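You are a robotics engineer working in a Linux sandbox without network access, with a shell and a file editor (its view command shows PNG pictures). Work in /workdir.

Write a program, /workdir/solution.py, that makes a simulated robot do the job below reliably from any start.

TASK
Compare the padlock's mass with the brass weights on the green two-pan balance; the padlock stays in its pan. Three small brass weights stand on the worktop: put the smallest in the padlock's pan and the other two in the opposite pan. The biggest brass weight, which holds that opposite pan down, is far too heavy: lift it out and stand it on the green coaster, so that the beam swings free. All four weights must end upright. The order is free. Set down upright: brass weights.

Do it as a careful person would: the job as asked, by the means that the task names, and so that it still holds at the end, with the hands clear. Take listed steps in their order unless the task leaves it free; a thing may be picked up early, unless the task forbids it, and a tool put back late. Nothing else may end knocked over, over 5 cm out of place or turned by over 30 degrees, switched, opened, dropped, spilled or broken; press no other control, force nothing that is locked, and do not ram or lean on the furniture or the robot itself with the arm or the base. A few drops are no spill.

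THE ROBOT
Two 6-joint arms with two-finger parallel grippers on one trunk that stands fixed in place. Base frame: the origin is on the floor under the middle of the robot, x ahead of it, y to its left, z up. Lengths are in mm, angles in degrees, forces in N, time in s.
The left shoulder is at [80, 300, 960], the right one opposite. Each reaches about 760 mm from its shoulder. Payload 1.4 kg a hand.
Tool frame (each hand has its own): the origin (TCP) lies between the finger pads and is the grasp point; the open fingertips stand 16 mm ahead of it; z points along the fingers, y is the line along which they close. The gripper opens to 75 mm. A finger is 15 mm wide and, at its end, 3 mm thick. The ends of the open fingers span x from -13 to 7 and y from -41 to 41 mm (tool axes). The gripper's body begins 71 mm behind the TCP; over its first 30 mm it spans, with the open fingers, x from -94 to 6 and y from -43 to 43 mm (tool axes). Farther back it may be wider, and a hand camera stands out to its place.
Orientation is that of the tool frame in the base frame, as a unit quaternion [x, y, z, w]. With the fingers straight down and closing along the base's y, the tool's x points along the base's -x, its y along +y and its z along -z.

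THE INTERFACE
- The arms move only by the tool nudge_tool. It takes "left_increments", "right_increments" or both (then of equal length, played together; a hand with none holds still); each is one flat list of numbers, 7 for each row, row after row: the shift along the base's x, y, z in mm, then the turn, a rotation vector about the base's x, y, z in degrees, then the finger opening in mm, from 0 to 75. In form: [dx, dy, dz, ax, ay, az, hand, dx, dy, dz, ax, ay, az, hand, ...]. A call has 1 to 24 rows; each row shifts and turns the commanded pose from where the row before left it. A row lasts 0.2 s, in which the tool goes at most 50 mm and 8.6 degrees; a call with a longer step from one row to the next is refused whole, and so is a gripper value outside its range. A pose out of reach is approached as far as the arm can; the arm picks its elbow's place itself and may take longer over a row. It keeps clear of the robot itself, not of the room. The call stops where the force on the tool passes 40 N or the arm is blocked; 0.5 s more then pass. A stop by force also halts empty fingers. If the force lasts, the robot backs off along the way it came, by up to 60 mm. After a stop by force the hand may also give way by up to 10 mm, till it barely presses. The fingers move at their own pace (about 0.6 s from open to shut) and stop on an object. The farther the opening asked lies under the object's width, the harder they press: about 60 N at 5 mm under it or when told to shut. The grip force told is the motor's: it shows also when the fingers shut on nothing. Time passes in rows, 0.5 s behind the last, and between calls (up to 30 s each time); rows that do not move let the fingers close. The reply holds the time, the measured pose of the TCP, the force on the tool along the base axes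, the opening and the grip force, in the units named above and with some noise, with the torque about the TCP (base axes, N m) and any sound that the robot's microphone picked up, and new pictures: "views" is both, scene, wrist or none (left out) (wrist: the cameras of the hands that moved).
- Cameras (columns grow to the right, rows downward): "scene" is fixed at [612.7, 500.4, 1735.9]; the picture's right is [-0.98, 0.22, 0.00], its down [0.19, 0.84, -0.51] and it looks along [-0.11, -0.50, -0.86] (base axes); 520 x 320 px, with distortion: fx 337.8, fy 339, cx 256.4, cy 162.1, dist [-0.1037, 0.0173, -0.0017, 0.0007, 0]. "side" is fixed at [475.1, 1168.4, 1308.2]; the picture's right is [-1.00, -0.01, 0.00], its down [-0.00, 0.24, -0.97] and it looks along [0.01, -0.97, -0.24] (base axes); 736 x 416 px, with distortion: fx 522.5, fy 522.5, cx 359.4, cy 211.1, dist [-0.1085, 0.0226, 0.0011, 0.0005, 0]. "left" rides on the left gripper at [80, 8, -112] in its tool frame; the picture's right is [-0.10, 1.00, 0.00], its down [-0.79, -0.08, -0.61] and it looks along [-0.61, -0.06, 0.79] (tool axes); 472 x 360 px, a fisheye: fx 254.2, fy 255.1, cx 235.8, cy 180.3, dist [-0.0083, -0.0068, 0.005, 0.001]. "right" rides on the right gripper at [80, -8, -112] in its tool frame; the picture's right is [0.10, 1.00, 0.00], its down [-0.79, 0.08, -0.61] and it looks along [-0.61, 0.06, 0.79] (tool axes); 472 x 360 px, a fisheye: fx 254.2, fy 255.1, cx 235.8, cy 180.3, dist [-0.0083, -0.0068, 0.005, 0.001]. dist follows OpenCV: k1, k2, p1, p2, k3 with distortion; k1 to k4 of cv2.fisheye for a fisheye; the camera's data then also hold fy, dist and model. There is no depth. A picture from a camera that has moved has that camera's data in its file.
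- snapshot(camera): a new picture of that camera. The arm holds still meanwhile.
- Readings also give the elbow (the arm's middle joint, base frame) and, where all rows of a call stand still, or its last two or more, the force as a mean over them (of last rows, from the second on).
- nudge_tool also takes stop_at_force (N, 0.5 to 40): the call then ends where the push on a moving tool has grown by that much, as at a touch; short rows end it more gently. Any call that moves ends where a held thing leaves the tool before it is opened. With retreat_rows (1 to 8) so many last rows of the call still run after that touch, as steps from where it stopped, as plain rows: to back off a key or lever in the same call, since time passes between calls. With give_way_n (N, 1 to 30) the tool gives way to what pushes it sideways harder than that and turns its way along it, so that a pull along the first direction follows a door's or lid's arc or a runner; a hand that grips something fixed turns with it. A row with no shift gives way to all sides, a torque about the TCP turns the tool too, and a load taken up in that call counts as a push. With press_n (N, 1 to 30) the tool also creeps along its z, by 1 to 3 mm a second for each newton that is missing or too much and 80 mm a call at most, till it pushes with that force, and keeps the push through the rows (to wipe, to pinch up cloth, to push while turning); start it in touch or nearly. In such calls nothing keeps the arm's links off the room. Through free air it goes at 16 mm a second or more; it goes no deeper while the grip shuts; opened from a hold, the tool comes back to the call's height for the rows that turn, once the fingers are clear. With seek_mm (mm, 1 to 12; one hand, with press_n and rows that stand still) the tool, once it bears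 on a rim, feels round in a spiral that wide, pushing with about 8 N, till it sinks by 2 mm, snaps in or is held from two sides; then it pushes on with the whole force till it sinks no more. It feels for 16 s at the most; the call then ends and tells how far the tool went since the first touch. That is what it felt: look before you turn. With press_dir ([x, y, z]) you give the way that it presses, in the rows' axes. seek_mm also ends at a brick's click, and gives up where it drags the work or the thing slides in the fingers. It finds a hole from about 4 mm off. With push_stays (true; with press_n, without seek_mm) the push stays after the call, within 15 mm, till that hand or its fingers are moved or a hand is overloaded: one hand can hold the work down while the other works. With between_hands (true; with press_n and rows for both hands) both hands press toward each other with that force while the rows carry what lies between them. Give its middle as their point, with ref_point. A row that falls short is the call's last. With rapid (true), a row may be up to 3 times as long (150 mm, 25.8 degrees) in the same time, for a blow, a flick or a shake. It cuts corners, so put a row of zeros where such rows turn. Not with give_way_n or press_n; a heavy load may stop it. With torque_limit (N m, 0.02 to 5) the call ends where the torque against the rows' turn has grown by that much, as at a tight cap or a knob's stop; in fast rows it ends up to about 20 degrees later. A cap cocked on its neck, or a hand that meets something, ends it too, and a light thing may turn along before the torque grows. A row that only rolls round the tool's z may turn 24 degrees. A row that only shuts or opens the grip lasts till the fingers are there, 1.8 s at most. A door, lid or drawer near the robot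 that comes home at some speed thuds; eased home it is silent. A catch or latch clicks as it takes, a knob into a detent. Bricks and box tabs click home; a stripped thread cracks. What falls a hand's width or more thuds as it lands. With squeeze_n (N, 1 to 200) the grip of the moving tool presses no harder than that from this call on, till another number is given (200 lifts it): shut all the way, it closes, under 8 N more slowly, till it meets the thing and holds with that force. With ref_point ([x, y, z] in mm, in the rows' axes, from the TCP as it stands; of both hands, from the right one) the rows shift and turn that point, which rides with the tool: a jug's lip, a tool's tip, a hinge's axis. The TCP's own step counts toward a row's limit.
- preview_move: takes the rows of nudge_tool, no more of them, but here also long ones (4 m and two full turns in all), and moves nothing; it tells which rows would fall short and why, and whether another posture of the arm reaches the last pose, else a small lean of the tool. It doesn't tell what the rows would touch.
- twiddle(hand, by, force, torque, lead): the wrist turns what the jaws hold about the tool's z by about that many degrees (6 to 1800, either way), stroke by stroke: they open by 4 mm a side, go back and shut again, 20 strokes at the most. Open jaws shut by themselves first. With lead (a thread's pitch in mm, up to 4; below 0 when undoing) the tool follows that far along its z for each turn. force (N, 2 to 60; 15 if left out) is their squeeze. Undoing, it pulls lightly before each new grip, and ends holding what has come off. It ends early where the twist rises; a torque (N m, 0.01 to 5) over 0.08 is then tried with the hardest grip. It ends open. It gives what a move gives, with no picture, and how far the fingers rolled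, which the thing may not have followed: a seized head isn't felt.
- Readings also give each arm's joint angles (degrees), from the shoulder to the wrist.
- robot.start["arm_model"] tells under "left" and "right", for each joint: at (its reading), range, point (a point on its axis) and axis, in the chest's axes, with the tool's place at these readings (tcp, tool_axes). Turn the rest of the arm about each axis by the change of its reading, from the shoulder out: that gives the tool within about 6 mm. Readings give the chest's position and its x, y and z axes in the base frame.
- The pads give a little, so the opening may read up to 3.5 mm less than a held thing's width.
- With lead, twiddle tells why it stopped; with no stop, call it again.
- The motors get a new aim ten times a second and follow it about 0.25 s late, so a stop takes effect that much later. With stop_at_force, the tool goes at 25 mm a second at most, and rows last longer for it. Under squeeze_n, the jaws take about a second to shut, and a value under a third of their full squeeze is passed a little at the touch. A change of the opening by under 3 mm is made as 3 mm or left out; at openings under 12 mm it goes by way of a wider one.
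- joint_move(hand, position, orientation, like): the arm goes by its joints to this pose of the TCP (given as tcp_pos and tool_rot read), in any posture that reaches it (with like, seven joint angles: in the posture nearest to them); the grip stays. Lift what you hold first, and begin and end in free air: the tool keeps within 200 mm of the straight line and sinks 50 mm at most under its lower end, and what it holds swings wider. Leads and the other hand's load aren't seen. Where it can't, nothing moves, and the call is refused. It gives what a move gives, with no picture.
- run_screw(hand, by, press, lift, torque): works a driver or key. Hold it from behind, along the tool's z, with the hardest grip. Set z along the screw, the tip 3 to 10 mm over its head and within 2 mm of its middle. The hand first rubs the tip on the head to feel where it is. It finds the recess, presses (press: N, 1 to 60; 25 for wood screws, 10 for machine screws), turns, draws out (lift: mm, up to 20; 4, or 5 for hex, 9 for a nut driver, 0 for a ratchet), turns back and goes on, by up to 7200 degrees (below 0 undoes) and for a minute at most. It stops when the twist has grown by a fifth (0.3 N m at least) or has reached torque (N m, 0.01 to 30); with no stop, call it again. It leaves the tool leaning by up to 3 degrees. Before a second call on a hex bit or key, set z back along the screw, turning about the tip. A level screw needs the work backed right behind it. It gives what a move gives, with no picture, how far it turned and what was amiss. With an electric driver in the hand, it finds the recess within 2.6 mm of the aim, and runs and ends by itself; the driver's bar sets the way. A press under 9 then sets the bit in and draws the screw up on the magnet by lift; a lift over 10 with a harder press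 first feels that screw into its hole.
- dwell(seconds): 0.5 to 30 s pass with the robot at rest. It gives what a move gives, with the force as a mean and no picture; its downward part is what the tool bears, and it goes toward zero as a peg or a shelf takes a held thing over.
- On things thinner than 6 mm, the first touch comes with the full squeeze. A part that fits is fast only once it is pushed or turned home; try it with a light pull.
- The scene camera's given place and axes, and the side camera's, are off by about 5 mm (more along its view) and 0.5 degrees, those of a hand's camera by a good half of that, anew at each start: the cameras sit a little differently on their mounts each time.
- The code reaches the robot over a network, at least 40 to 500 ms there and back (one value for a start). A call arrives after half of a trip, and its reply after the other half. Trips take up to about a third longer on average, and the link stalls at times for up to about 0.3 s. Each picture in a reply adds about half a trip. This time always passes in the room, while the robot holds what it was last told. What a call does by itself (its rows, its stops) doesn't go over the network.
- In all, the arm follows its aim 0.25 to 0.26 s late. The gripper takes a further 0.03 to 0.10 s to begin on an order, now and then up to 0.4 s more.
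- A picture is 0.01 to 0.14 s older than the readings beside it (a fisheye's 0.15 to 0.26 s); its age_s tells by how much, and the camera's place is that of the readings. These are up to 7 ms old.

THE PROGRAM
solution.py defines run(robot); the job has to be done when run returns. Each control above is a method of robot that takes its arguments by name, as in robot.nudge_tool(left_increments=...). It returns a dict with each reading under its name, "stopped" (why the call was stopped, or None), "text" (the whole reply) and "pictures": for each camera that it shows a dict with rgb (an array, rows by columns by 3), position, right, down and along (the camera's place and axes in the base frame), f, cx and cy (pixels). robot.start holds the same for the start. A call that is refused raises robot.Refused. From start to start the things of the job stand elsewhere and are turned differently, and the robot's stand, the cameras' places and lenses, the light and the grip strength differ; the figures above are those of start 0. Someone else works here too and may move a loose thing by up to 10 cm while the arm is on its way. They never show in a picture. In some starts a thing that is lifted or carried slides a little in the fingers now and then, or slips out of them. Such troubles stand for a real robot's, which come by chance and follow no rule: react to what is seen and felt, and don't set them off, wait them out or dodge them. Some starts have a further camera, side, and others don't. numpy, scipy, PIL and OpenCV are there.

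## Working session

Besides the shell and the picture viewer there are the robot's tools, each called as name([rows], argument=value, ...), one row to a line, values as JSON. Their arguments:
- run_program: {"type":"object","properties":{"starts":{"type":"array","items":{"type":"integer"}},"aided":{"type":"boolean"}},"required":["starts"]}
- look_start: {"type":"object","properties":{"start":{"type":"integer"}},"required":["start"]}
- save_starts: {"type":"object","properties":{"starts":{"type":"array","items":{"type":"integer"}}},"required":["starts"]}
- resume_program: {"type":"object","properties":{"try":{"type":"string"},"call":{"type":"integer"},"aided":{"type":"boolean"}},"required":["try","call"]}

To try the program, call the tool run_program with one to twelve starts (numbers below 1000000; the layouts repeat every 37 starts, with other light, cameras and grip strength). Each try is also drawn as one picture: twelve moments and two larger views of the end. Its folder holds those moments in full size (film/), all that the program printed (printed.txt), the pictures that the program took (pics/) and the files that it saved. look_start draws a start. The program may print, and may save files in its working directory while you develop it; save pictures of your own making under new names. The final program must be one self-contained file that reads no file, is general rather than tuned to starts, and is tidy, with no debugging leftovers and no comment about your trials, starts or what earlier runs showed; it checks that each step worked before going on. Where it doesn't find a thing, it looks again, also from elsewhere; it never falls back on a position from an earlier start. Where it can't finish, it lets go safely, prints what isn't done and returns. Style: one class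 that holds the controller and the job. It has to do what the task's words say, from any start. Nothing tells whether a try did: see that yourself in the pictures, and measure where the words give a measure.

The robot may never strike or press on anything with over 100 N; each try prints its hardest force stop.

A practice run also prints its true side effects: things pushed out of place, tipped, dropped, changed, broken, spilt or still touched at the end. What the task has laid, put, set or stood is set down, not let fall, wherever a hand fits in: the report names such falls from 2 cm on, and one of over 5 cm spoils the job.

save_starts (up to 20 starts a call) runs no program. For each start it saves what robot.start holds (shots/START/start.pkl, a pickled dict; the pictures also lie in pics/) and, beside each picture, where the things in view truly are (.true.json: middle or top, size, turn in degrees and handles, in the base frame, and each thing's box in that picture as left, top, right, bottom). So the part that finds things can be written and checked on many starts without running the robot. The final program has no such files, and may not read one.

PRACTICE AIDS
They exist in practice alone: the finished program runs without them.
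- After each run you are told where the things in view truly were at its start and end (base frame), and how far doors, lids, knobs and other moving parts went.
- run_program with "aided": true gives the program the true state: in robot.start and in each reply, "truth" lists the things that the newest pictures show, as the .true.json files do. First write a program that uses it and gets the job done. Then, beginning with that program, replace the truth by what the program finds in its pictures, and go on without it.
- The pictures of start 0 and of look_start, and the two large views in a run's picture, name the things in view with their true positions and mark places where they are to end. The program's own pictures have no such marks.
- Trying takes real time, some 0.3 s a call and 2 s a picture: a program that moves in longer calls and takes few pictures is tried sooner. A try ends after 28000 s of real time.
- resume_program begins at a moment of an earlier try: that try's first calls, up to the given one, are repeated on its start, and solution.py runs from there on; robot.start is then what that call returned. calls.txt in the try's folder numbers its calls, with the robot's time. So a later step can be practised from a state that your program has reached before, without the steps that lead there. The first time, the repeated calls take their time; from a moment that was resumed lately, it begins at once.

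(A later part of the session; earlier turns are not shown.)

View /workdir/dev/m.png

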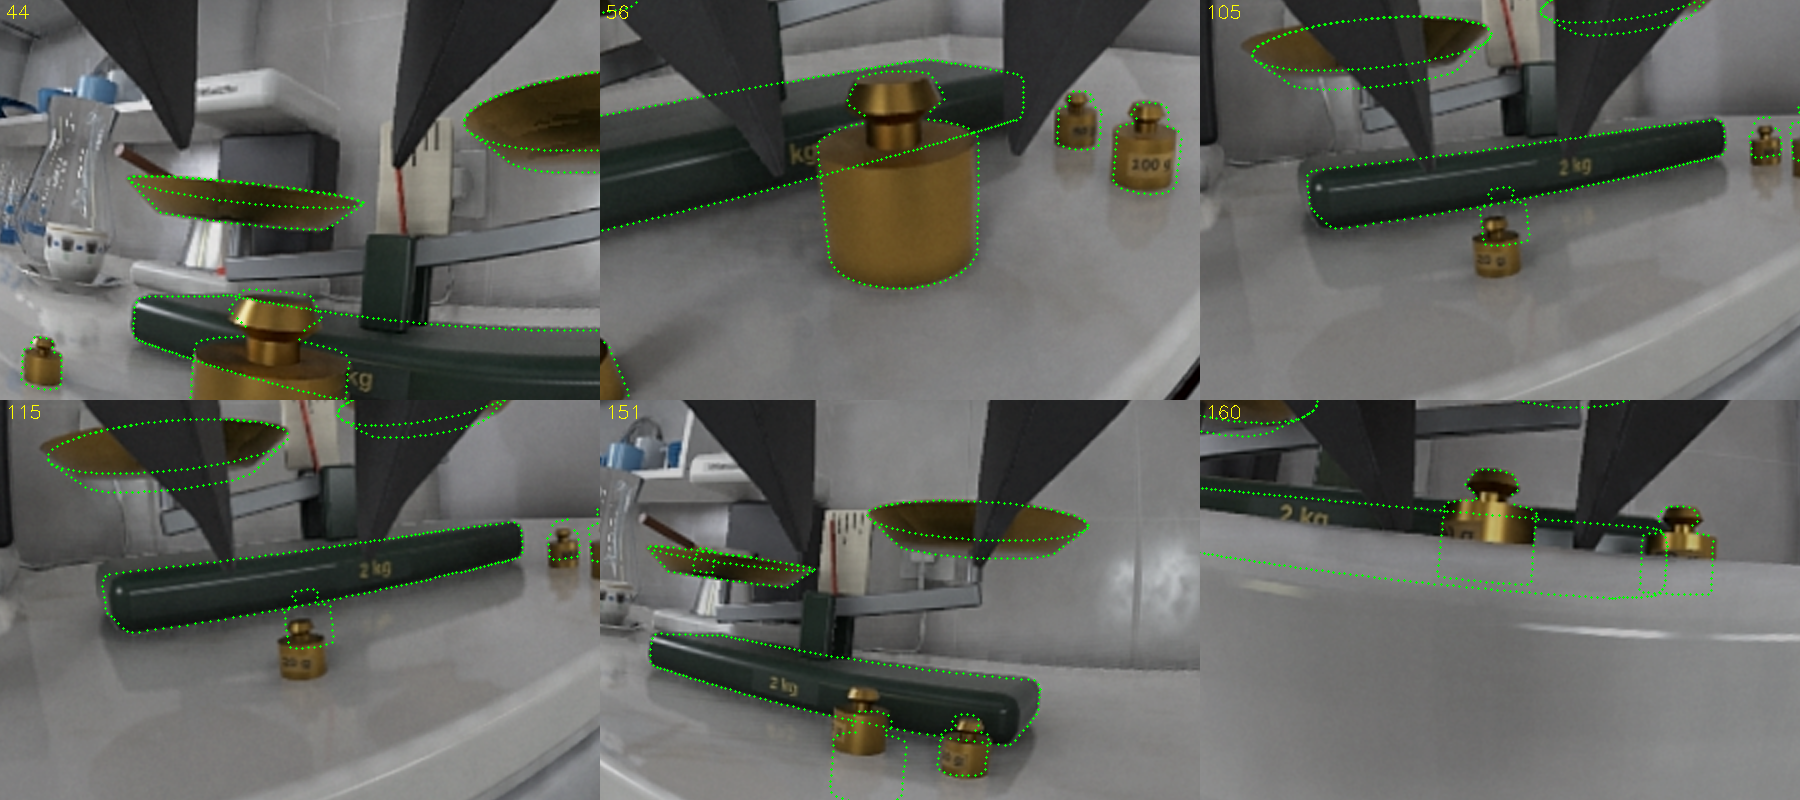

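```bash
cd /workdir; wc -l src.py; sed -n 1,420p src.py
```

```text
995 src.py
"""Compare the padlock with the brass weights on the two-pan balance.

Lengths are in mm.  Things are found by fitting their outlines to the edges in a picture.
The hands are not quite where they are read, so each hand picture is first registered on
the balance, which corrects that hand's pose; all poses below are corrected ones.
"""
from itertools import product
from types import SimpleNamespace as Record

import cv2
import numpy as np
from scipy.spatial import ConvexHull
from scipy.spatial.transform import Rotation

UP = np.array([0., 0., 1.])
WORKTOP, FRONT_EDGE = 900., 485.
DIAMETERS = {500: 45., 20: 15.4, 100: 26.3, 50: 20.9}  # by grams, in the order of the work
PAN_RADIUS, PAN_FLOOR, PAN_DEPTH = 68.6, 45., 12.2
PAN_ARM, PAN_LEVEL, PAN_TRAVEL = 99., 996., 16.  # reach of the beam, mid height, half swing
COASTER_RADIUS, COASTER_HEIGHT = 55., 5.
PANS = {"left pan": 1, "right pan": -1}
JOINTS = [0, 1, 3, 4, 5, 6]
PLAY = np.radians([.15, .55, .35, .28, .22, .25])  # by how much a joint trails its aim
FINE_PLAY = np.radians([.1, .55, .3, .2, .15, 0])
RAMP = (80., 38., 14., 0.)  # heights of the stops on the way down to a grip
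GRIP_GAP, RELEASE_GAP = 22., 14.  # by how much the fingers open beyond a weight
FIXED = np.zeros(6)


def unit(v):
    return v / (np.linalg.norm(v, axis=-1, keepdims=True) + 1e-12)


def turn(vector):
    return cv2.Rodrigues(np.asarray(vector, float))[0]


def turn_vector(matrix):
    return Rotation.from_matrix(matrix).as_rotvec()


def heading(degrees):
    return turn(np.radians(degrees) * UP)[:, 0]


def tool_axes(tilt, azimuth):
    """Fingers raised by tilt from straight down, pointing along azimuth, closing level."""
    return turn(np.radians(azimuth) * UP) @ turn([0, -np.radians(tilt), 0]) @ np.diag([-1., 1, -1])


def lathe(*rings, count=48):
    a = np.linspace(0, 2 * np.pi, count, endpoint=False)
    return np.vstack([np.c_[r * np.cos(a), r * np.sin(a), np.full(count, z)] for r, z in rings])


def grid(*axes):
    return np.array(list(product(*axes)), float)


def ball(radius):
    angles = np.linspace(-np.pi / 2, np.pi / 2, 7)
    return lathe(*zip(radius * np.cos(angles), radius * np.sin(angles)), count=12)


def rounded_box(half_x, half_y, height, radius):
    corners = grid((radius - half_x, half_x - radius), (radius - half_y, half_y - radius),
                   (radius, height - radius))
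    points = (corners[:, None] + ball(radius)).reshape(-1, 3)
    return points[ConvexHull(points).vertices]


def moved(pieces, position, axes=np.eye(3)):
    """A solid is a list of convex pieces, each given by its corners."""
    return [piece @ axes.T + position for piece in pieces]


def weight_solid(d):
    return [lathe((d / 2, 0), (d / 2, .76 * d)),
            lathe((.168 * d, .7 * d), (.168 * d, .93 * d)),
            lathe((.168 * d, .915 * d), (.298 * d, 1.025 * d), (.225 * d, 1.155 * d))]


def finger_solid(width):
    """Both fingers in the tool frame, from the tips backward."""
    cuts = [np.array([(5.5, 0, z), (5.5, thick, z), (back, 0, z), (back, max(2, thick / 3), z)])
            for z, thick, back in ((15.7, 2, -6.5), (-4, 6.1, -20.3), (-35, 18.5, -42), (-71, 25, -80))]
    return [(np.vstack(pair) + [0, width / 2, 0]) * [1, side, 1]
            for pair in zip(cuts, cuts[1:]) for side in (-1, 1)]


HAND_BODY = lathe((50, -71), (50, -170), count=16) * [1, .92, 1] + [-44, 0, 0]
PAN_RIM = lathe((PAN_RADIUS, PAN_DEPTH), count=90)
PAN = np.vstack([PAN_RIM, lathe((48.5, -3.6), count=90)])
BALANCE_BASE = rounded_box(43.7, 140, 26.7, 6)
PADLOCK = [rounded_box(20, 17, 15, 2) + [0, -14, 0],
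           lathe((15, 4.5), (15, 10.5), count=24) * [1, 1.1, 1] + [0, 14.5, 0]]


class Weighing:
    """The controller and the job.  A step that fails raises RuntimeError and is tried anew."""

    def __init__(self, robot):
        self.robot = robot
        self.reading = robot.start
        self.balance = self.coaster = self.padlock = None
        self.weights = [Record(grams=grams, size=size, on=None, place=None, goal=None)
                        for grams, size in DIAMETERS.items()]
        self.hands = [self.new_hand(name, side) for name, side in (("left", 1), ("right", -1))]

    # ------------------------------------------------------------------ pictures

    def new_hand(self, name, side):
        """Set up a hand; the sight of its own fingertips tells where its camera sits."""
        hand = Record(name=name, side=side, shift=np.zeros(3), skew=np.eye(3), lag=np.zeros(6),
                      opening=75., held=None, hold=None, way_out=None, parked=False, registered=False)
        picture = self.reading["pictures"][name]
        tcp, axes = self.pose(hand)
        camera = self.new_view(picture)
        hand.eye, hand.eye_axes = (camera.origin - tcp) @ axes, axes.T @ camera.axes
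        tips = moved(finger_solid(self.reading[name + "_width"])[:4], tcp, axes)
        dark = np.clip((95 - cv2.GaussianBlur(camera.rgb.max(2), (0, 0), .6)) / 25, 0, 1)
        start, _ = self.search(camera, [tips], dark, self.across(camera, tcp, 6, .5))
        found = self.fit(camera, lambda x: [moved(tips, start + x)], FIXED, [4, 4, 4], dark, loose=0)
        if found.good > .3:
            hand.eye = hand.eye - (start + found.x) @ axes
        return hand

    def new_view(self, picture, hand=None):
        """A white-balanced picture with its colour maps and its camera's pose."""
        rgb = picture["rgb"].astype(np.float32)
        greys = cv2.GaussianBlur(rgb, (0, 0), 1.5).reshape(-1, 3)
        greys = greys[(greys[:, 1] > np.percentile(greys[:, 1], 45)) & (greys.max(1) < 245)]
        rgb = rgb / np.median(greys / greys[:, 1:2], axis=0) * (130 / np.median(greys[:, 1]))
        r, g, b = cv2.GaussianBlur(rgb, (0, 0), .6).transpose(2, 0, 1)
        hue = (g - b) / np.maximum(r - b, 1)
        brass = (np.clip(((r - b) / (r + b + 25) - .15) / .2, 0, 1)
                 * np.clip((hue - .2) / .15, 0, 1) * np.clip((1.3 - hue) / .2, 0, 1))
        green = np.clip(((g - r) / (g + r + 20) - .02) / .04, 0, 1) * (g > .95 * b)
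        u, _, vt = np.linalg.svd(np.array([picture["right"], picture["down"], picture["along"]]).T)
        view = Record(rgb=rgb, brass=brass, green=green, free=np.ones_like(brass), hand=hand,
                      focal=np.array([picture["f"], picture.get("fy", picture["f"])]),
                      centre=np.array([picture["cx"], picture["cy"]]),
                      dist=np.array(picture.get("dist", np.zeros(5)), float),
                      fisheye=picture.get("model") == "fisheye",
                      origin=np.array(picture["position"], float), axes=u @ vt,
                      eye=np.zeros(3), eye_axes=np.eye(3))
        if hand:
            view.origin, view.axes = self.pose(hand)
            view.eye, view.eye_axes = hand.eye, hand.eye_axes
            own = finger_solid(self.reading[hand.name + "_width"]) + [HAND_BODY] + self.load(hand)
            view.free = 1 - self.cover(view, moved(own, view.origin, view.axes))
        return view

    @staticmethod
    def viewpoint(view):
        return view.origin + view.axes @ view.eye

    @staticmethod
    def project(view, points, error=FIXED):
        """Pixels of points, with the camera's carrier shifted and turned by error."""
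        local = (points - view.origin - error[:3]) @ view.axes @ turn(error[3:])
        q, k = (local - view.eye) @ view.eye_axes, view.dist
        if view.fisheye:
            angle = np.minimum(np.arctan2(np.linalg.norm(q[..., :2], axis=-1), q[..., 2]), 1.6)
            radius = angle * np.polyval([*k[::-1], 1], angle ** 2)
            return unit(q[..., :2]) * radius[..., None] * view.focal + view.centre
        xy = q[..., :2] / q[..., 2:]
        r2 = (xy ** 2).sum(-1, keepdims=True)
        xy = xy * (np.polyval([k[4], k[1], k[0], 1], r2) + 2 * xy @ k[[3, 2], None]) + r2 * k[[3, 2]]
        return xy * view.focal + view.centre

    @staticmethod
    def rays(view, pixels):
        lens = cv2.fisheye if view.fisheye else cv2
        flat = (np.array(pixels, float).reshape(-1, 1, 2) - view.centre) / view.focal
        flat = lens.undistortPoints(flat, np.eye(3), view.dist)[:, 0]
        return unit(np.c_[flat, np.ones(len(flat))]) @ (view.axes @ view.eye_axes).T

    def on_plane(self, view, pixels, height):
        eye, rays = self.viewpoint(view), self.rays(view, pixels)
        return eye + rays * (height - eye[2]) / np.minimum(rays[:, 2:], -1e-3)

    def across(self, view, point, radius, step):
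        """A grid of shifts square to the line of sight to point."""
        sight = unit(point - self.viewpoint(view))
        side = unit(np.cross(sight, (view.axes @ view.eye_axes)[:, 1]))
        steps = np.arange(-radius, radius + step / 2, step)
        return grid(steps, steps) @ [side, np.cross(sight, side)]

    def cover(self, view, solid, margin=2):
        """The part of the picture that a solid takes up."""
        mask = np.zeros_like(view.brass)
        for piece in solid:
            hull = cv2.convexHull(self.project(view, piece).round().astype(np.int32))
            cv2.fillConvexPoly(mask, hull, 1)
        return cv2.dilate(mask, np.ones((2 * margin + 1,) * 2))

    @staticmethod
    def masked(view, mask):
        return Record(**{**vars(view), "free": view.free * mask})

    @staticmethod
    def blobs(mask, least):
        """The pixels of each patch of a mask, largest first."""
        count, labels, stats, _ = cv2.connectedComponentsWithStats(mask.astype(np.uint8))
        order = sorted(range(1, count), key=lambda k: -stats[k, 4])
        return [np.argwhere(labels == k)[:, ::-1].astype(float) for k in order if stats[k, 4] >= least]

    @staticmethod
    def sample(image, pixels):
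        maps = pixels.reshape(len(pixels), -1, 2).astype(np.float32)
        values = cv2.remap(image, maps, None, cv2.INTER_LINEAR, borderValue=0)
        return values.reshape(pixels.shape[:-1] + image.shape[2:])

    def outline(self, view, solids, step=1.5):
        """Marks along the solids' outlines, each as two corners and a share between them."""
        marks, first = [], 0
        for solid in solids:
            corners = np.vstack(solid) - self.viewpoint(view)
            sight = unit(corners.mean(0))
            side = unit(np.cross(sight, (view.axes @ view.eye_axes)[:, 1]))
            flat = corners @ np.c_[side, np.cross(sight, side)] / (corners @ sight)[:, None]
            flat = (flat * view.focal[0]).astype(np.float32)
            bounds = np.cumsum([0] + [len(piece) for piece in solid])
            hulls = [a + cv2.convexHull(flat[a:b], returnPoints=False).ravel()
                     for a, b in zip(bounds, bounds[1:])]
            for hull in hulls:
                ahead = np.roll(hull, -1)
                lengths = np.linalg.norm(flat[ahead] - flat[hull], axis=1)
                along = np.arange(step / 2, min(lengths.sum(), 3000), step)
                edge = np.minimum(np.searchsorted(np.cumsum(lengths), along), len(hull) - 1)
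                share = 1 - (np.cumsum(lengths)[edge] - along) / lengths[edge]
                a, b = hull[edge], ahead[edge]
                spots = flat[a] + (flat[b] - flat[a]) * share[:, None]
                shown = np.ones(len(spots), bool)
                for other in hulls:
                    if other is not hull:
                        normals = unit(flat[np.roll(other, -1)] - flat[other])[:, ::-1] * [1, -1]
                        shown &= (spots @ normals.T - (flat[other] * normals).sum(1)).max(1) > 1
                marks.append(np.c_[a + first, b + first, share][shown])
            first += len(corners)
        return np.vstack(marks)

    def trace(self, view, solids, marks, error=FIXED):
        """Points, pixels and outward picture normals of an outline's marks."""
        corners = np.vstack([piece for solid in solids for piece in solid])
        a, b = corners[marks[:, 0].astype(int)], corners[marks[:, 1].astype(int)]
        points = a + (b - a) * marks[:, 2:]
        pixels = self.project(view, points, error)
        tangents = unit(self.project(view, points + .1 * unit(b - a), error) - pixels)
        return points, pixels, tangents[:, ::-1] * [1, -1]

    def edges(self, view, pixels, normals, reach, colour, loose):
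        """Offset and trust of the best edge within reach along each normal.

        Edges where colour ends are preferred; loose is the worth of the others.
        """
        steps = np.arange(-reach - 2, reach + 2.01, .25)
        lines = pixels[:, None] + normals[:, None] * steps[:, None]
        aside = .8 * (normals[:, ::-1] * [-1, 1])[:, None]
        rgb = sum(self.sample(view.rgb, lines + k * aside) for k in (-1, 0, 1)) / 3
        rgb = cv2.GaussianBlur(rgb, (9, 1), 2)
        contrast = np.linalg.norm(rgb[:, 5:-11] - rgb[:, 11:-5], axis=2)
        inside = self.sample(colour, lines)
        ending = np.clip(inside[:, 1:-15] - inside[:, 15:-1], loose, 1)
        steps = steps[8:-8]
        peak = np.zeros(contrast.shape, bool)
        peak[:, 1:-1] = (contrast[:, 1:-1] >= contrast[:, :-2]) & (contrast[:, 1:-1] > contrast[:, 2:])
        score = np.minimum(contrast, 60) ** .5 * ending * peak * np.exp(-.5 * (steps / reach / 1.5) ** 2)
        row, best = np.arange(len(pixels)), np.clip(score.argmax(1), 1, len(steps) - 2)
        a, b, c = (contrast[row, best + k] for k in (-1, 0, 1))
        offset = steps[best] + .25 * np.clip(.5 * (a - c) / np.minimum(a - 2 * b + c, -1e-6), -1, 1)
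        trust = np.clip((ending[row, best] - .15) / .4, 0, 1) * np.clip(b / 25, 0, 1) * peak[row, best]
        return offset, trust * self.sample(view.free, lines).min(1)

    def search(self, view, solids, colour, shifts, loose=0.):
        """The shift of the solids at which their outlines are best seen, and its score."""
        points, _, normals = self.trace(view, solids, self.outline(view, solids, 2.))
        every = slice(None, None, 1 + len(points) // 250)
        pixels = self.project(view, points[every, None] + shifts)
        inner, outer = pixels - 1.3 * normals[every, None], pixels + 1.3 * normals[every, None]
        contrast = np.linalg.norm(self.sample(view.rgb, inner) - self.sample(view.rgb, outer), axis=2)
        ending = np.clip(self.sample(colour, inner) - self.sample(colour, outer), loose, 1)
        score = (np.minimum(contrast / 30, 1) * ending * self.sample(view.free, outer)).mean(0)
        return shifts[score.argmax()], score.max()

    def fit(self, view, model, slack, spread, colour, reaches=(5, 3, 2, 1.5), loose=.3):
        """Fit the solids model(x) to the picture's edges.

        slack and spread are the expected sizes of the camera's pose error and of x.
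        """
        scale = np.r_[slack, spread].astype(float)
        state = np.zeros(len(scale))
        for reach in reaches:
            x = state * scale
            solids = model(x[6:])
            marks = self.outline(view, solids)
            _, pixels, normals = self.trace(view, solids, marks, x[:6])
            offset, trust = self.edges(view, pixels, normals, reach, colour, loose if reach <= 3 else 0)
            slopes = np.array([((self.trace(view, model(y[6:]), marks, y[:6])[1] - pixels)
                                * normals).sum(1) for y in x + np.diag(scale) / 1e3]).T * 1e3
            change = np.zeros(len(scale))
            for k in range(8):
                worth = trust / (1 + ((offset - slopes @ change) / max(.4, reach * .7 ** k / 2)) ** 2) ** 2
                change = np.linalg.solve(slopes.T @ (slopes * worth[:, None]) + np.eye(len(scale)),
                                         slopes.T @ (worth * offset) - state)
            state = state + change
        shown = self.sample(view.free, pixels)
        agreed = (trust * (abs(offset - slopes @ change) < .8)).sum()
        return Record(error=(state * scale)[:6], x=(state * scale)[6:], shown=shown.mean(),
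                      good=agreed / max(shown.sum(), .4 * len(shown), 1))

    @staticmethod
    def correct(view, error):
        """Take a fitted pose error over into a view and its hand."""
        view.origin, view.axes = view.origin + error[:3], view.axes @ turn(error[3:])
        if view.hand:
            view.hand.shift = view.hand.shift + error[:3]
            view.hand.skew = view.hand.skew @ turn(error[3:])

    # ------------------------------------------------------------------ finding things

    def pan(self, name, balance=None):
        """The middle of a pan's floor.  A balance is x, y, its yaw and the left pan's rise."""
        x, y, yaw, swing = self.balance if balance is None else balance
        return np.array([x, y, PAN_LEVEL]) + PANS[name] * (turn(yaw * UP) @ [0, PAN_ARM, swing])

    def level(self, support):
        if support in PANS:
            return self.pan(support)[2]
        return WORKTOP + COASTER_HEIGHT * (support == "coaster")

    def foot(self, thing):
        return np.r_[thing.place[:2], self.level(thing.on)]

    def balance_solids(self, balance):
        """The base, the pans and, as outlines of their own, the pans' rims."""
        base = moved([BALANCE_BASE], np.r_[balance[:2], WORKTOP], turn(balance[2] * UP))
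        return [base] + [[piece + self.pan(name, balance)] for name in PANS for piece in (PAN, PAN_RIM)]

    def find_balance(self, view):
        """The pans are two large brass patches above the worktop; their widths tell their distances."""
        eye, middles = self.viewpoint(view), []
        for blob in self.blobs(view.brass * view.free > .5, 200):
            rays = self.rays(view, cv2.convexHull(blob.astype(np.float32)))
            spans = np.linalg.norm(rays[:, None] - rays, axis=2)
            a, b = np.unravel_index(spans.argmax(), spans.shape)
            middle = eye + unit(rays[a] + rays[b]) * 2 * PAN_RADIUS / spans.max()
            if abs(middle[2] - PAN_LEVEL) < 130 and middle[0] > FRONT_EDGE:
                middles.append(middle)
        if len(middles) < 2:
            return
        slack, best = [0, 0, 12, .05, .05, .05] if view.hand else [0, 0, 5, .005, .005, .005], .36
        colour = np.maximum(view.brass, view.green)
        for swing in (PAN_TRAVEL, -PAN_TRAVEL):
            ends = np.array(sorted(middles[:2], key=lambda p: -p[1]))
            if view.hand:
                ends = eye + (ends - eye) * 2 * PAN_ARM / np.linalg.norm(ends[0] - ends[1])
            else:
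                heights = PAN_LEVEL + PAN_DEPTH + np.array([[swing], [-swing]])
                ends = eye + (ends - eye) * (heights - eye[2]) / (ends[:, 2:] - eye[2])
            beam = ends[0] - ends[1]
            guess = np.r_[ends.mean(0)[:2], np.arctan2(-beam[0], beam[1]), swing]
            shift, _ = self.search(view, self.balance_solids(guess), colour, self.across(view, ends[0], 45, 3))
            found = self.fit(view, lambda x: [moved(solid, shift) for solid in self.balance_solids(guess + x)],
                             slack, [25, 25, .15, 1], colour, (16, 14, 12, 10, 7, 5, 3, 2, 1.5))
            if found.good > best:
                best, self.balance = found.good, guess + found.x
                self.balance[:2] = self.balance[:2] + shift[:2] if view.hand else guess[:2]

    def register(self, view, swinging):
        """Correct the hand's pose by the balance; if that may have swung, measure the beam too."""
        hand, colour = view.hand, np.maximum(view.brass, view.green)
        slack = [6, 6, 6, .015, .015, .015] if hand.registered else [10, 10, 12, .06, .06, .06]
        swings = [self.balance[3]] + [-PAN_TRAVEL, -8, 0, 8, PAN_TRAVEL] * swinging
        best = None
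        for radius in (0, 36) if hand.registered else (36,):
            shifts = self.across(view, np.r_[self.balance[:2], PAN_LEVEL], radius, 2)
            for swing in swings:
                guess = np.r_[self.balance[:3], swing]
                shift, _ = self.search(view, self.balance_solids(guess), colour, shifts)
                found = self.fit(
                    view, lambda x: [moved(s, shift) for s in self.balance_solids(guess + [0, 0, 0, x[0]])],
                    slack, [5 * swinging], colour, (12, 9, 6, 4, 3, 2, 1.5)[0 if radius else 2:])
                if best is None or found.good > best[0] + .02:
                    best = found.good, found.error - np.r_[shift, 0, 0, 0], swing + found.x[0]
            if best[0] > .33:
                self.correct(view, best[1])
                self.balance[3] = np.clip(best[2], -PAN_TRAVEL, PAN_TRAVEL)
                hand.registered = True
                return True
        return False

    def look(self, hand, swinging=False):
        """A picture from a hand at rest, registered on the balance where that shows."""
        self.send(hand, [np.zeros(6)], views="wrist")
        view = self.new_view(self.reading["pictures"][hand.name], hand)
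        if self.balance is None:
            self.find_balance(view)
        view.registered = self.balance is not None and self.register(view, swinging)
        return view

    def scan_worktop(self, view):
        """Note the weights on the worktop, told apart by their size, and the coaster."""
        pans = [PAN + self.pan(name) for name in PANS]
        in_pans = [piece for weight in self.weights if weight.on in PANS
                   for piece in moved(weight_solid(weight.size + 4), self.foot(weight))]
        view = self.masked(view, 1 - self.cover(view, pans + in_pans))
        self.find_coaster(view)
        sightings = {}
        for blob in self.blobs(view.brass * view.free > .5, 15)[:12]:
            middle = self.on_plane(view, blob.mean(0), WORKTOP + 10)[0]
            size = np.sqrt(len(blob)) * np.linalg.norm(middle - self.viewpoint(view)) / view.focal[0]
            middle = self.on_plane(view, blob.mean(0), WORKTOP + .47 * size)[0]
            local = (middle - np.r_[self.balance[:2], 0]) @ turn(self.balance[2] * UP)
            if not (9 < size < 60 and FRONT_EDGE - 20 < middle[0] < 820) or (abs(local[:2]) < [44, 140]).all():
                continue
            on_coaster = self.coaster is not None and np.linalg.norm(middle[:2] - self.coaster) < COASTER_RADIUS
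            support = "coaster" if on_coaster else "worktop"
            foot = np.r_[middle[:2], self.level(support)]
```

```bash
cd /workdir; sed -n 420,760p src.py
```

```text
            foot = np.r_[middle[:2], self.level(support)]
            found = self.fit(view, lambda x: [moved(weight_solid(size + x[2]), foot + [*x[:2], 0])],
                             FIXED, [15, 15, size / 4], view.brass, (4, 3, 2, 1.5, 1.5))
            weight = min(self.weights, key=lambda w: abs(np.log(abs(size + found.x[2]) / w.size)))
            good = found.good * found.shown
            if good > sightings.get(weight.grams, [.6])[0] and abs((size + found.x[2]) / weight.size - 1) < .11:
                sightings[weight.grams] = good, weight, support, foot[:2] + found.x[:2]
        for good, weight, support, place in sightings.values():
            rivals = [other for other in self.weights if other.grams not in sightings
                      and other.on == support and np.linalg.norm(other.place - place) < 14]
            if weight.on in (None, "worktop", "coaster") and (good > .8 or not rivals):
                for other in rivals:
                    other.on = None
                weight.on, weight.place = support, place

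    def find_coaster(self, view):
        base = self.cover(view, self.balance_solids(self.balance)[0])
        for blob in self.blobs(view.green * view.free * (1 - base) > .5, 250)[:3]:
            points = self.on_plane(view, blob[::3], self.level("coaster"))
            middle, radius = cv2.minEnclosingCircle(points[:, :2].astype(np.float32))
            if not .7 < radius / COASTER_RADIUS < 1.4:
                continue
            disc = lathe((COASTER_RADIUS, 0), (COASTER_RADIUS, COASTER_HEIGHT)) + [*middle, WORKTOP]
            found = self.fit(view, lambda x: [[disc + x]], FIXED, [20, 20, 3], view.green, (10, 7, 4, 3, 2))
            if found.good > .45:
                self.coaster = middle + found.x[:2]
                return True
        return False

    def find_in_pan(self, view, weight, name):
        """Search a pan's floor for a standing weight."""
        middle, room = self.pan(name), PAN_FLOOR + 6 - weight.size / 2
        steps = np.arange(-room, room, 1.5)
        shifts = grid(steps, steps, [0])
        shift, _ = self.search(view, [moved(weight_solid(weight.size), middle)], view.brass,
                               shifts[np.linalg.norm(shifts, axis=1) < room], loose=.7)
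        found = self.fit(view, lambda x: [moved(weight_solid(weight.size), middle + shift + x)],
                         FIXED, [4, 4, 1], view.brass, (3, 2, 1.5), loose=.6)
        if found.good > .55:
            weight.on, weight.place = name, (middle + shift + found.x)[:2]
        return found.good > .55

    def find_padlock(self, view, name):
        """Search inside a pan's rim for the padlock, lying flat and turned any way."""
        inside = cv2.erode(self.cover(view, [PAN_RIM + self.pan(name)]), np.ones((9, 9)))
        view = self.masked(view, inside)
        steps = np.arange(-28, 28.1, 2)
        tries = [(*self.search(view, [moved(PADLOCK, self.pan(name), turn(yaw * UP))], view.brass,
                               grid(steps, steps, [0]), loose=1), yaw)
                 for yaw in np.radians(range(0, 360, 10))]
        shift, score, yaw = max(tries, key=lambda t: t[1])
        if score > .55:
            self.padlock = Record(on=name, place=(self.pan(name) + shift)[:2], yaw=yaw)

    def track(self, view, weight):
        """Measure a weight near its noted place, unless its pan hides it; False if it is not there.

        The known height of its support tells the hand's height.
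        """
        foot, solid, loose = self.foot(weight), weight_solid(weight.size), .3
        if weight.on in PANS:
            middle, loose = self.pan(weight.on), .6
            wall = self.cover(view, [PAN + middle])
            if self.viewpoint(view)[2] > middle[2] + PAN_DEPTH:
                wall = wall * (1 - self.cover(view, [PAN_RIM + middle], margin=0))
                wall = wall * self.cover(view, [PAN[PAN @ (foot - self.viewpoint(view)) < 0] + middle])
            view = self.masked(view, 1 - wall)
            solids = [moved(solid, foot)]
            if self.sample(view.free, self.trace(view, solids, self.outline(view, solids))[1]).mean() < .4:
                return True
        shift, _ = self.search(view, [moved(solid, foot)], view.brass, self.across(view, foot, 9, .75), loose)
        found = self.fit(view, lambda x: [moved(solid, foot + shift + x)], [0, 0, 0, .005, .005, .005],
                         [6, 6, 6], view.brass, (3, 3, 2, 1.5), loose)
        shift = shift + found.x
        if found.good < .45 or abs(shift[2]) > 8 or np.linalg.norm(shift) > 18:
            return False
        self.correct(view, found.error - np.r_[0, 0, shift[2], 0, 0, 0])
        weight.place = weight.place + shift[:2]
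        return True

    def measure_hold(self, view):
        """Measure how the held weight sits between the fingers."""
        hand = view.hand
        foot, axes = hand.hold
        solid = weight_solid(hand.held.size)
        own = Record(**{**vars(view), "free": np.ones_like(view.free)})

        def model(x, shift):
            return [moved(moved(solid, foot + x[:3], turn([0, x[3], 0]) @ axes), view.origin + shift, view.axes)]

        steps = np.arange(-12, 12.1, .5)
        shifts = np.outer(steps, view.axes @ axes[:, 2])
        shift, _ = self.search(own, model(np.zeros(4), 0), view.brass, shifts, .4)
        found = self.fit(own, lambda x: model(x, shift), FIXED, [3, 1, 3, .06], view.brass, (4, 3, 2, 1.5), .5)
        if found.good > .4:
            hand.hold = foot + found.x[:3] + shift @ view.axes, turn([0, found.x[3], 0]) @ axes

    # ------------------------------------------------------------------ the arms

    def read_pose(self, hand):
        return (np.array(self.reading[hand.name + "_tcp_pos"], float),
                Rotation.from_quat(self.reading[hand.name + "_tool_rot"]).as_matrix())

    def pose(self, hand):
        tcp, axes = self.read_pose(hand)
        return tcp + hand.shift, axes @ hand.skew

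    def forward(self, hand, angles):
        """The tool's pose as read at these joint angles, and its Jacobian (turns at 200 mm)."""
        arm = self.robot.start["arm_model"][hand.name]
        axes, origin = np.eye(3), np.array(self.robot.start["chest position"], float)
        points, directions = [], []
        for joint, angle in zip(JOINTS, angles):
            point, axis = np.array(arm["point"][joint]), np.array(arm["axis"][joint])
            points.append(axes @ point + origin)
            directions.append(axes @ axis)
            swing = turn(axis * (angle - np.radians(arm["at"][joint])))
            origin, axes = origin + axes @ (point - swing @ point), axes @ swing
        tcp, directions = axes @ arm["tcp"] + origin, np.array(directions)
        jacobian = np.c_[np.cross(directions, tcp - points), 200 * directions].T
        return tcp, axes @ np.array(arm["tool_axes"]).T, jacobian

    def inverse(self, hand, tcp, axes, angles):
        """Joint angles near the given ones at which this pose is read, or None."""
        for _ in range(16):
            now, now_axes, jacobian = self.forward(hand, angles)
            error = np.r_[tcp - now, 200 * turn_vector(axes @ now_axes.T)]
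            if np.linalg.norm(error) < .03:
                return angles
            step = np.linalg.solve(jacobian.T @ jacobian + 4 * np.eye(6), jacobian.T @ error)
            angles = angles + step * min(1, .5 / abs(step).max())
        return None

    def angles(self, hand):
        read = np.radians(self.reading[hand.name + "_joint angles"])[JOINTS]
        exact = self.inverse(hand, *self.read_pose(hand), read)
        return read if exact is None else exact

    def reaches(self, hand, tcp, axes):
        """Whether the arm reaches a pose with some stretch and joint range to spare."""
        arm = self.robot.start["arm_model"][hand.name]
        low, high = np.radians(arm["range"])[JOINTS].T
        tcp = tcp - hand.shift + 8 * unit(tcp - self.shoulder(hand))
        angles = self.inverse(hand, tcp, axes @ hand.skew.T, np.radians(arm["at"])[JOINTS])
        return angles is not None and bool(((angles > low + .06) & (angles < high - .06)).all())

    def shoulder(self, hand):
        start = self.robot.start
        return np.add(start["chest position"], start["arm_model"][hand.name]["point"][0])

    def send(self, hand, steps, **options):
        """Play rows of shifts and turns (radians); make sure that nothing was hit or lost."""
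        rows = [float(v) for step in steps for v in (*step[:3], *np.degrees(step[3:]), hand.opening)]
        self.reading = self.robot.nudge_tool(**{hand.name + "_increments": rows}, **options)
        weight = hand.held
        if weight and self.reading[hand.name + "_width"] < weight.size - 6:
            hand.held = weight.on = None
            raise RuntimeError(f"the {weight.grams} g weight slipped out")
        if self.reading["stopped"]:
            raise RuntimeError(f"the {hand.name} arm was stopped: {self.reading['stopped']}")

    def set_fingers(self, hand, opening):
        hand.opening = float(opening)
        self.send(hand, np.zeros((2, 6)))

    def glide(self, hand, tcp, axes, speed):
        """One straight, eased move in which each joint's aim leads by its play."""
        start, start_axes = self.read_pose(hand)
        shift, swing = tcp - hand.shift - start, turn_vector(axes @ hand.skew.T @ start_axes.T)
        count = int(np.clip(np.ceil(1.5 * max(np.linalg.norm(shift) / speed, np.linalg.norm(swing) / .1)), 1, 22))
        first = angles = self.angles(hand)
        lag, steps = hand.lag, []
        aim = self.forward(hand, angles + lag)
        for share in (1 - np.cos(np.pi * np.arange(1, count + 1) / count)) / 2:
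            ahead = self.inverse(hand, start + share * shift, turn(share * swing) @ start_axes, angles)
            if ahead is None:
                raise RuntimeError(f"a pose is out of the {hand.name} arm's reach")
            lag, angles = np.clip(lag + 4 * (ahead - angles), -PLAY, PLAY), ahead
            before, aim = aim, self.forward(hand, angles + lag)
            steps.append(np.r_[aim[0] - before[0], turn_vector(aim[1] @ before[1].T)])
        hand.parked, hand.lag = False, lag
        self.send(hand, steps + [np.zeros(6)] * 2)
        got = self.angles(hand)
        rest = np.clip(lag + angles - got, -PLAY, PLAY)
        dragged = (abs(got - first) > np.radians(.15)) & ((got - first) * lag > 0)
        hand.lag = np.where(dragged, np.sign(lag) * np.maximum(abs(lag), abs(rest)), rest)

    def move(self, hand, tcp, axes, speed=25.):
        """Go straight to a pose, at speed mm a row at the most."""
        for tolerance in (7, 9, 15):
            self.glide(hand, tcp, axes, speed)
            if np.linalg.norm(self.pose(hand)[0] - tcp) < tolerance:
                return
        raise RuntimeError(f"the {hand.name} hand doesn't get where it is sent")

    def trim(self, hand, tcp, tolerance):
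        """Take out a small position error, mostly by the wrist and by joints that need not reverse."""
        for _ in range(4):
            error = tcp - self.pose(hand)[0]
            if np.linalg.norm(error) < tolerance:
                return
            full = self.forward(hand, self.angles(hand))[2]
            jacobian, ease = full[:3], np.array([1, .36, .36, 4, 4, 0])
            change = ease * (jacobian.T @ np.linalg.solve(jacobian * ease @ jacobian.T, error))
            ease = ease * np.where(change * hand.lag < 0, .25, 1)
            change = ease * (jacobian.T @ np.linalg.solve(jacobian * ease @ jacobian.T + 100 * np.eye(3), error))
            lag = np.clip(hand.lag, -FINE_PLAY, FINE_PLAY)
            hand.lag = np.clip(lag + change, -FINE_PLAY, FINE_PLAY)
            step = full @ (change + hand.lag - lag) / [2, 2, 2, 400, 400, 400]
            self.send(hand, [step, step, np.zeros(6)])

    # ------------------------------------------------------------------ planning

    @staticmethod
    def load(hand):
        return moved(weight_solid(hand.held.size), *hand.hold) if hand.held else []

    def obstacles(self, without=None):
        """Points on everything near the work, but for one weight."""
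        if self.balance is None:
            return np.zeros((1, 3))
        frame = np.vstack([grid(np.linspace(-44, 44, 9), np.linspace(-140, 140, 25), [27]),
                           grid([-20, 20], [-8, 8], [40, 55, 70]),
                           grid([0, 20], np.linspace(-24, 24, 7), np.linspace(75, 135, 7))])
        clouds = moved([frame], np.r_[self.balance[:2], WORKTOP], turn(self.balance[2] * UP))
        pan = lathe((PAN_RADIUS, PAN_DEPTH), (58, 4), (PAN_FLOOR, -6), count=60)
        clouds += [pan + self.pan(name) for name in PANS]
        if self.padlock:
            box = grid(np.linspace(-20, 20, 8), np.linspace(-31, 31, 11), [2, 8, 15])
            clouds += moved([box], self.foot(self.padlock), turn(self.padlock.yaw * UP))
        for weight in self.weights:
            if weight is not without and weight.on not in (None, "hand"):
                rings = np.array([(.5, .1), (.5, .45), (.5, .76), (.3, 1.03), (.2, 1.16)]) * weight.size
                clouds.append(lathe(*rings, count=14) + self.foot(weight))
        return np.vstack(clouds)

    @staticmethod
    def envelope(hand, width, load=()):
        """The faces of a hand's convex pieces and the corners of its camera, in the tool frame."""
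        camera = ball(16) + [85, 8 * hand.side, -118]
        stalk = grid([0, 85], [-5, 5], [-124, -114]) + [0, 6 * hand.side, 0]
        pieces = finger_solid(width) + [HAND_BODY, camera, stalk] + [piece[::4] for piece in load]
        faces = [np.unique(ConvexHull(piece).equations.round(3), axis=0) for piece in pieces]
        return Record(faces=np.vstack(faces), firsts=np.cumsum([0] + [len(f) for f in faces[:-1]]), camera=camera)

    @staticmethod
    def clearance(envelope, obstacles, poses, too_little=-np.inf):
        """The least room that a hand has in these poses; below zero it collides."""
        room = 40.
        for tcp, axes in poses:
            if room < too_little:
                break
            local = (obstacles - tcp) @ axes
            local = local[(abs(local - [0, 0, -70]) < [135, 100, 140]).all(1)]
            if len(local):
                beyond = local @ envelope.faces[:, :3].T + envelope.faces[:, 3]
                room = min(room, np.maximum.reduceat(beyond, envelope.firsts, axis=1).min())
            camera = envelope.camera @ axes.T + tcp
            room = min(room, np.maximum(camera[:, 2] - WORKTOP, FRONT_EDGE - 10 - camera[:, 0]).min() - 4)
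        return room

    @staticmethod
    def grip_pose(weight, foot, stance, height=0.):
        """The pose whose fingertips' lowest corner lies low on a weight, or height up the ramp."""
        axes, ahead = tool_axes(stance.tilt, stance.azimuth), heading(stance.azimuth)
        corner = foot + (2.5 + .3 * (weight.size - 15)) * UP + .25 * (weight.size - 13) * ahead
        return corner - axes @ [5.5, 0, 15.7] + height * (UP - stance.slope * ahead), axes

    def stances(self, hand, weight, foot, tilts, gap, rise=0.):
        """For each tilt, the best way to hold a weight at foot, with its merit: mainly the room."""
        obstacles, best = self.obstacles(weight), {}
        empty = self.envelope(hand, weight.size + gap)
        radial = np.degrees(np.arctan2(*(foot - self.shoulder(hand))[1::-1]))
        for tilt in tilts:
            tcp, axes = self.grip_pose(weight, foot, Record(tilt=tilt, azimuth=radial, slope=0))
            if not self.reaches(hand, tcp + rise * UP, axes):
                continue
            body = moved(weight_solid(weight.size)[:1], (foot + 6 * UP - tcp) @ axes, axes.T)
            loaded, to_beat = self.envelope(hand, weight.size, body), -10
            for aside, slope in product((0, -12, 12, -25, 25, -40, 40), (.5, 1.2)):
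                stance = Record(tilt=tilt, azimuth=radial + aside, slope=slope)
                cost = abs(aside) / 15 + slope / 2
                if 12 - cost <= to_beat:
                    continue
                ramp = [self.grip_pose(weight, foot, stance, height) for height in (0, 10, 22, 38, 58, 80)]
                room = self.clearance(empty, obstacles, ramp, to_beat + cost)
                if room - cost <= to_beat:
                    continue
                stance.merit = min(room, 12, self.clearance(loaded, obstacles, ramp[1:4])) - cost
                extremes = [ramp[-1][0], ramp[0][0] + rise * UP, ramp[3][0] + rise * UP]
                if stance.merit > to_beat and all(self.reaches(hand, point, ramp[0][1]) for point in extremes):
                    best[tilt], to_beat = stance, stance.merit
        return best

    def spots(self, weight, support):
        """Places to stand a weight on a support, each with a cost."""
        if support == "coaster":
            return [(0, np.r_[self.coaster, self.level(support)])]
        if support == "worktop":
            places = grid([FRONT_EDGE + 50, FRONT_EDGE + 80], range(-125, 126, 25), [WORKTOP])
            others = [w.place for w in self.weights if w.on == "worktop"] + [self.coaster + [0, -30]]
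            crowding = [max(0, 110 - np.linalg.norm(others - place[:2], axis=1).min()) for place in places]
            costs = np.array(crowding) / 10 + abs(places[:, 1]) / 100
            return [(costs[k], places[k]) for k in np.argsort(costs)[:3]]
        radius = min(27, PAN_FLOOR - 8 - weight.size / 2)
        leave_room = sum(w.goal == support for w in self.undone()) > 1
        bearings = (75, 285, 100, 260) if leave_room else (180, 215, 145, 250, 110, 290, 70)
        facing = -15 * PANS[support]
        return [(k / 4, self.pan(support) + radius * heading(facing + bearing * PANS[support]))
                for k, bearing in enumerate(bearings)]

    def plan_grip(self, hand, weight, tilts):
        return self.stances(hand, weight, self.foot(weight), tilts, GRIP_GAP, self.rise(weight))

    def plan_setting(self, hand, weight, support, tilts):
        """For each tilt, the best stance and spot at which a hand can stand a weight on a support."""
        best = {}
        for cost, foot in self.spots(weight, support):
            open_tilts = [tilt for tilt in tilts if tilt not in best or best[tilt].merit < 9 - cost]
            for tilt, stance in self.stances(hand, weight, foot, open_tilts, RELEASE_GAP).items():
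                stance.merit, stance.place, stance.on = stance.merit - cost, foot[:2], support
                if tilt not in best or stance.merit > best[tilt].merit:
                    best[tilt] = stance
        return best

    def plan(self, weight):
        """The hand, grip and support for a weight's next trip, by way of the worktop if need be."""
        tilts, options = range(40, 81, 4), []
        for hand in self.hands:
            grips = self.plan_grip(hand, weight, tilts)
            for support, detour in ((weight.goal, 0), ("worktop", 7)):
                if not grips or any(option[0] > 10 - detour for option in options):
                    continue
                if support == "worktop" and hand.side * self.goal_side(weight) > 0:
                    continue
                settings = self.plan_setting(hand, weight, support, tilts)
                for grip, setting in product(grips.values(), settings.values()):
                    lean = abs(setting.tilt - grip.tilt)
                    if lean <= 12:
                        merit = min(grip.merit, setting.merit) + (grip.merit + setting.merit - 24) / 5
                        options.append((merit - detour - lean / 8 - grip.tilt / 100, hand, grip, support))
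```

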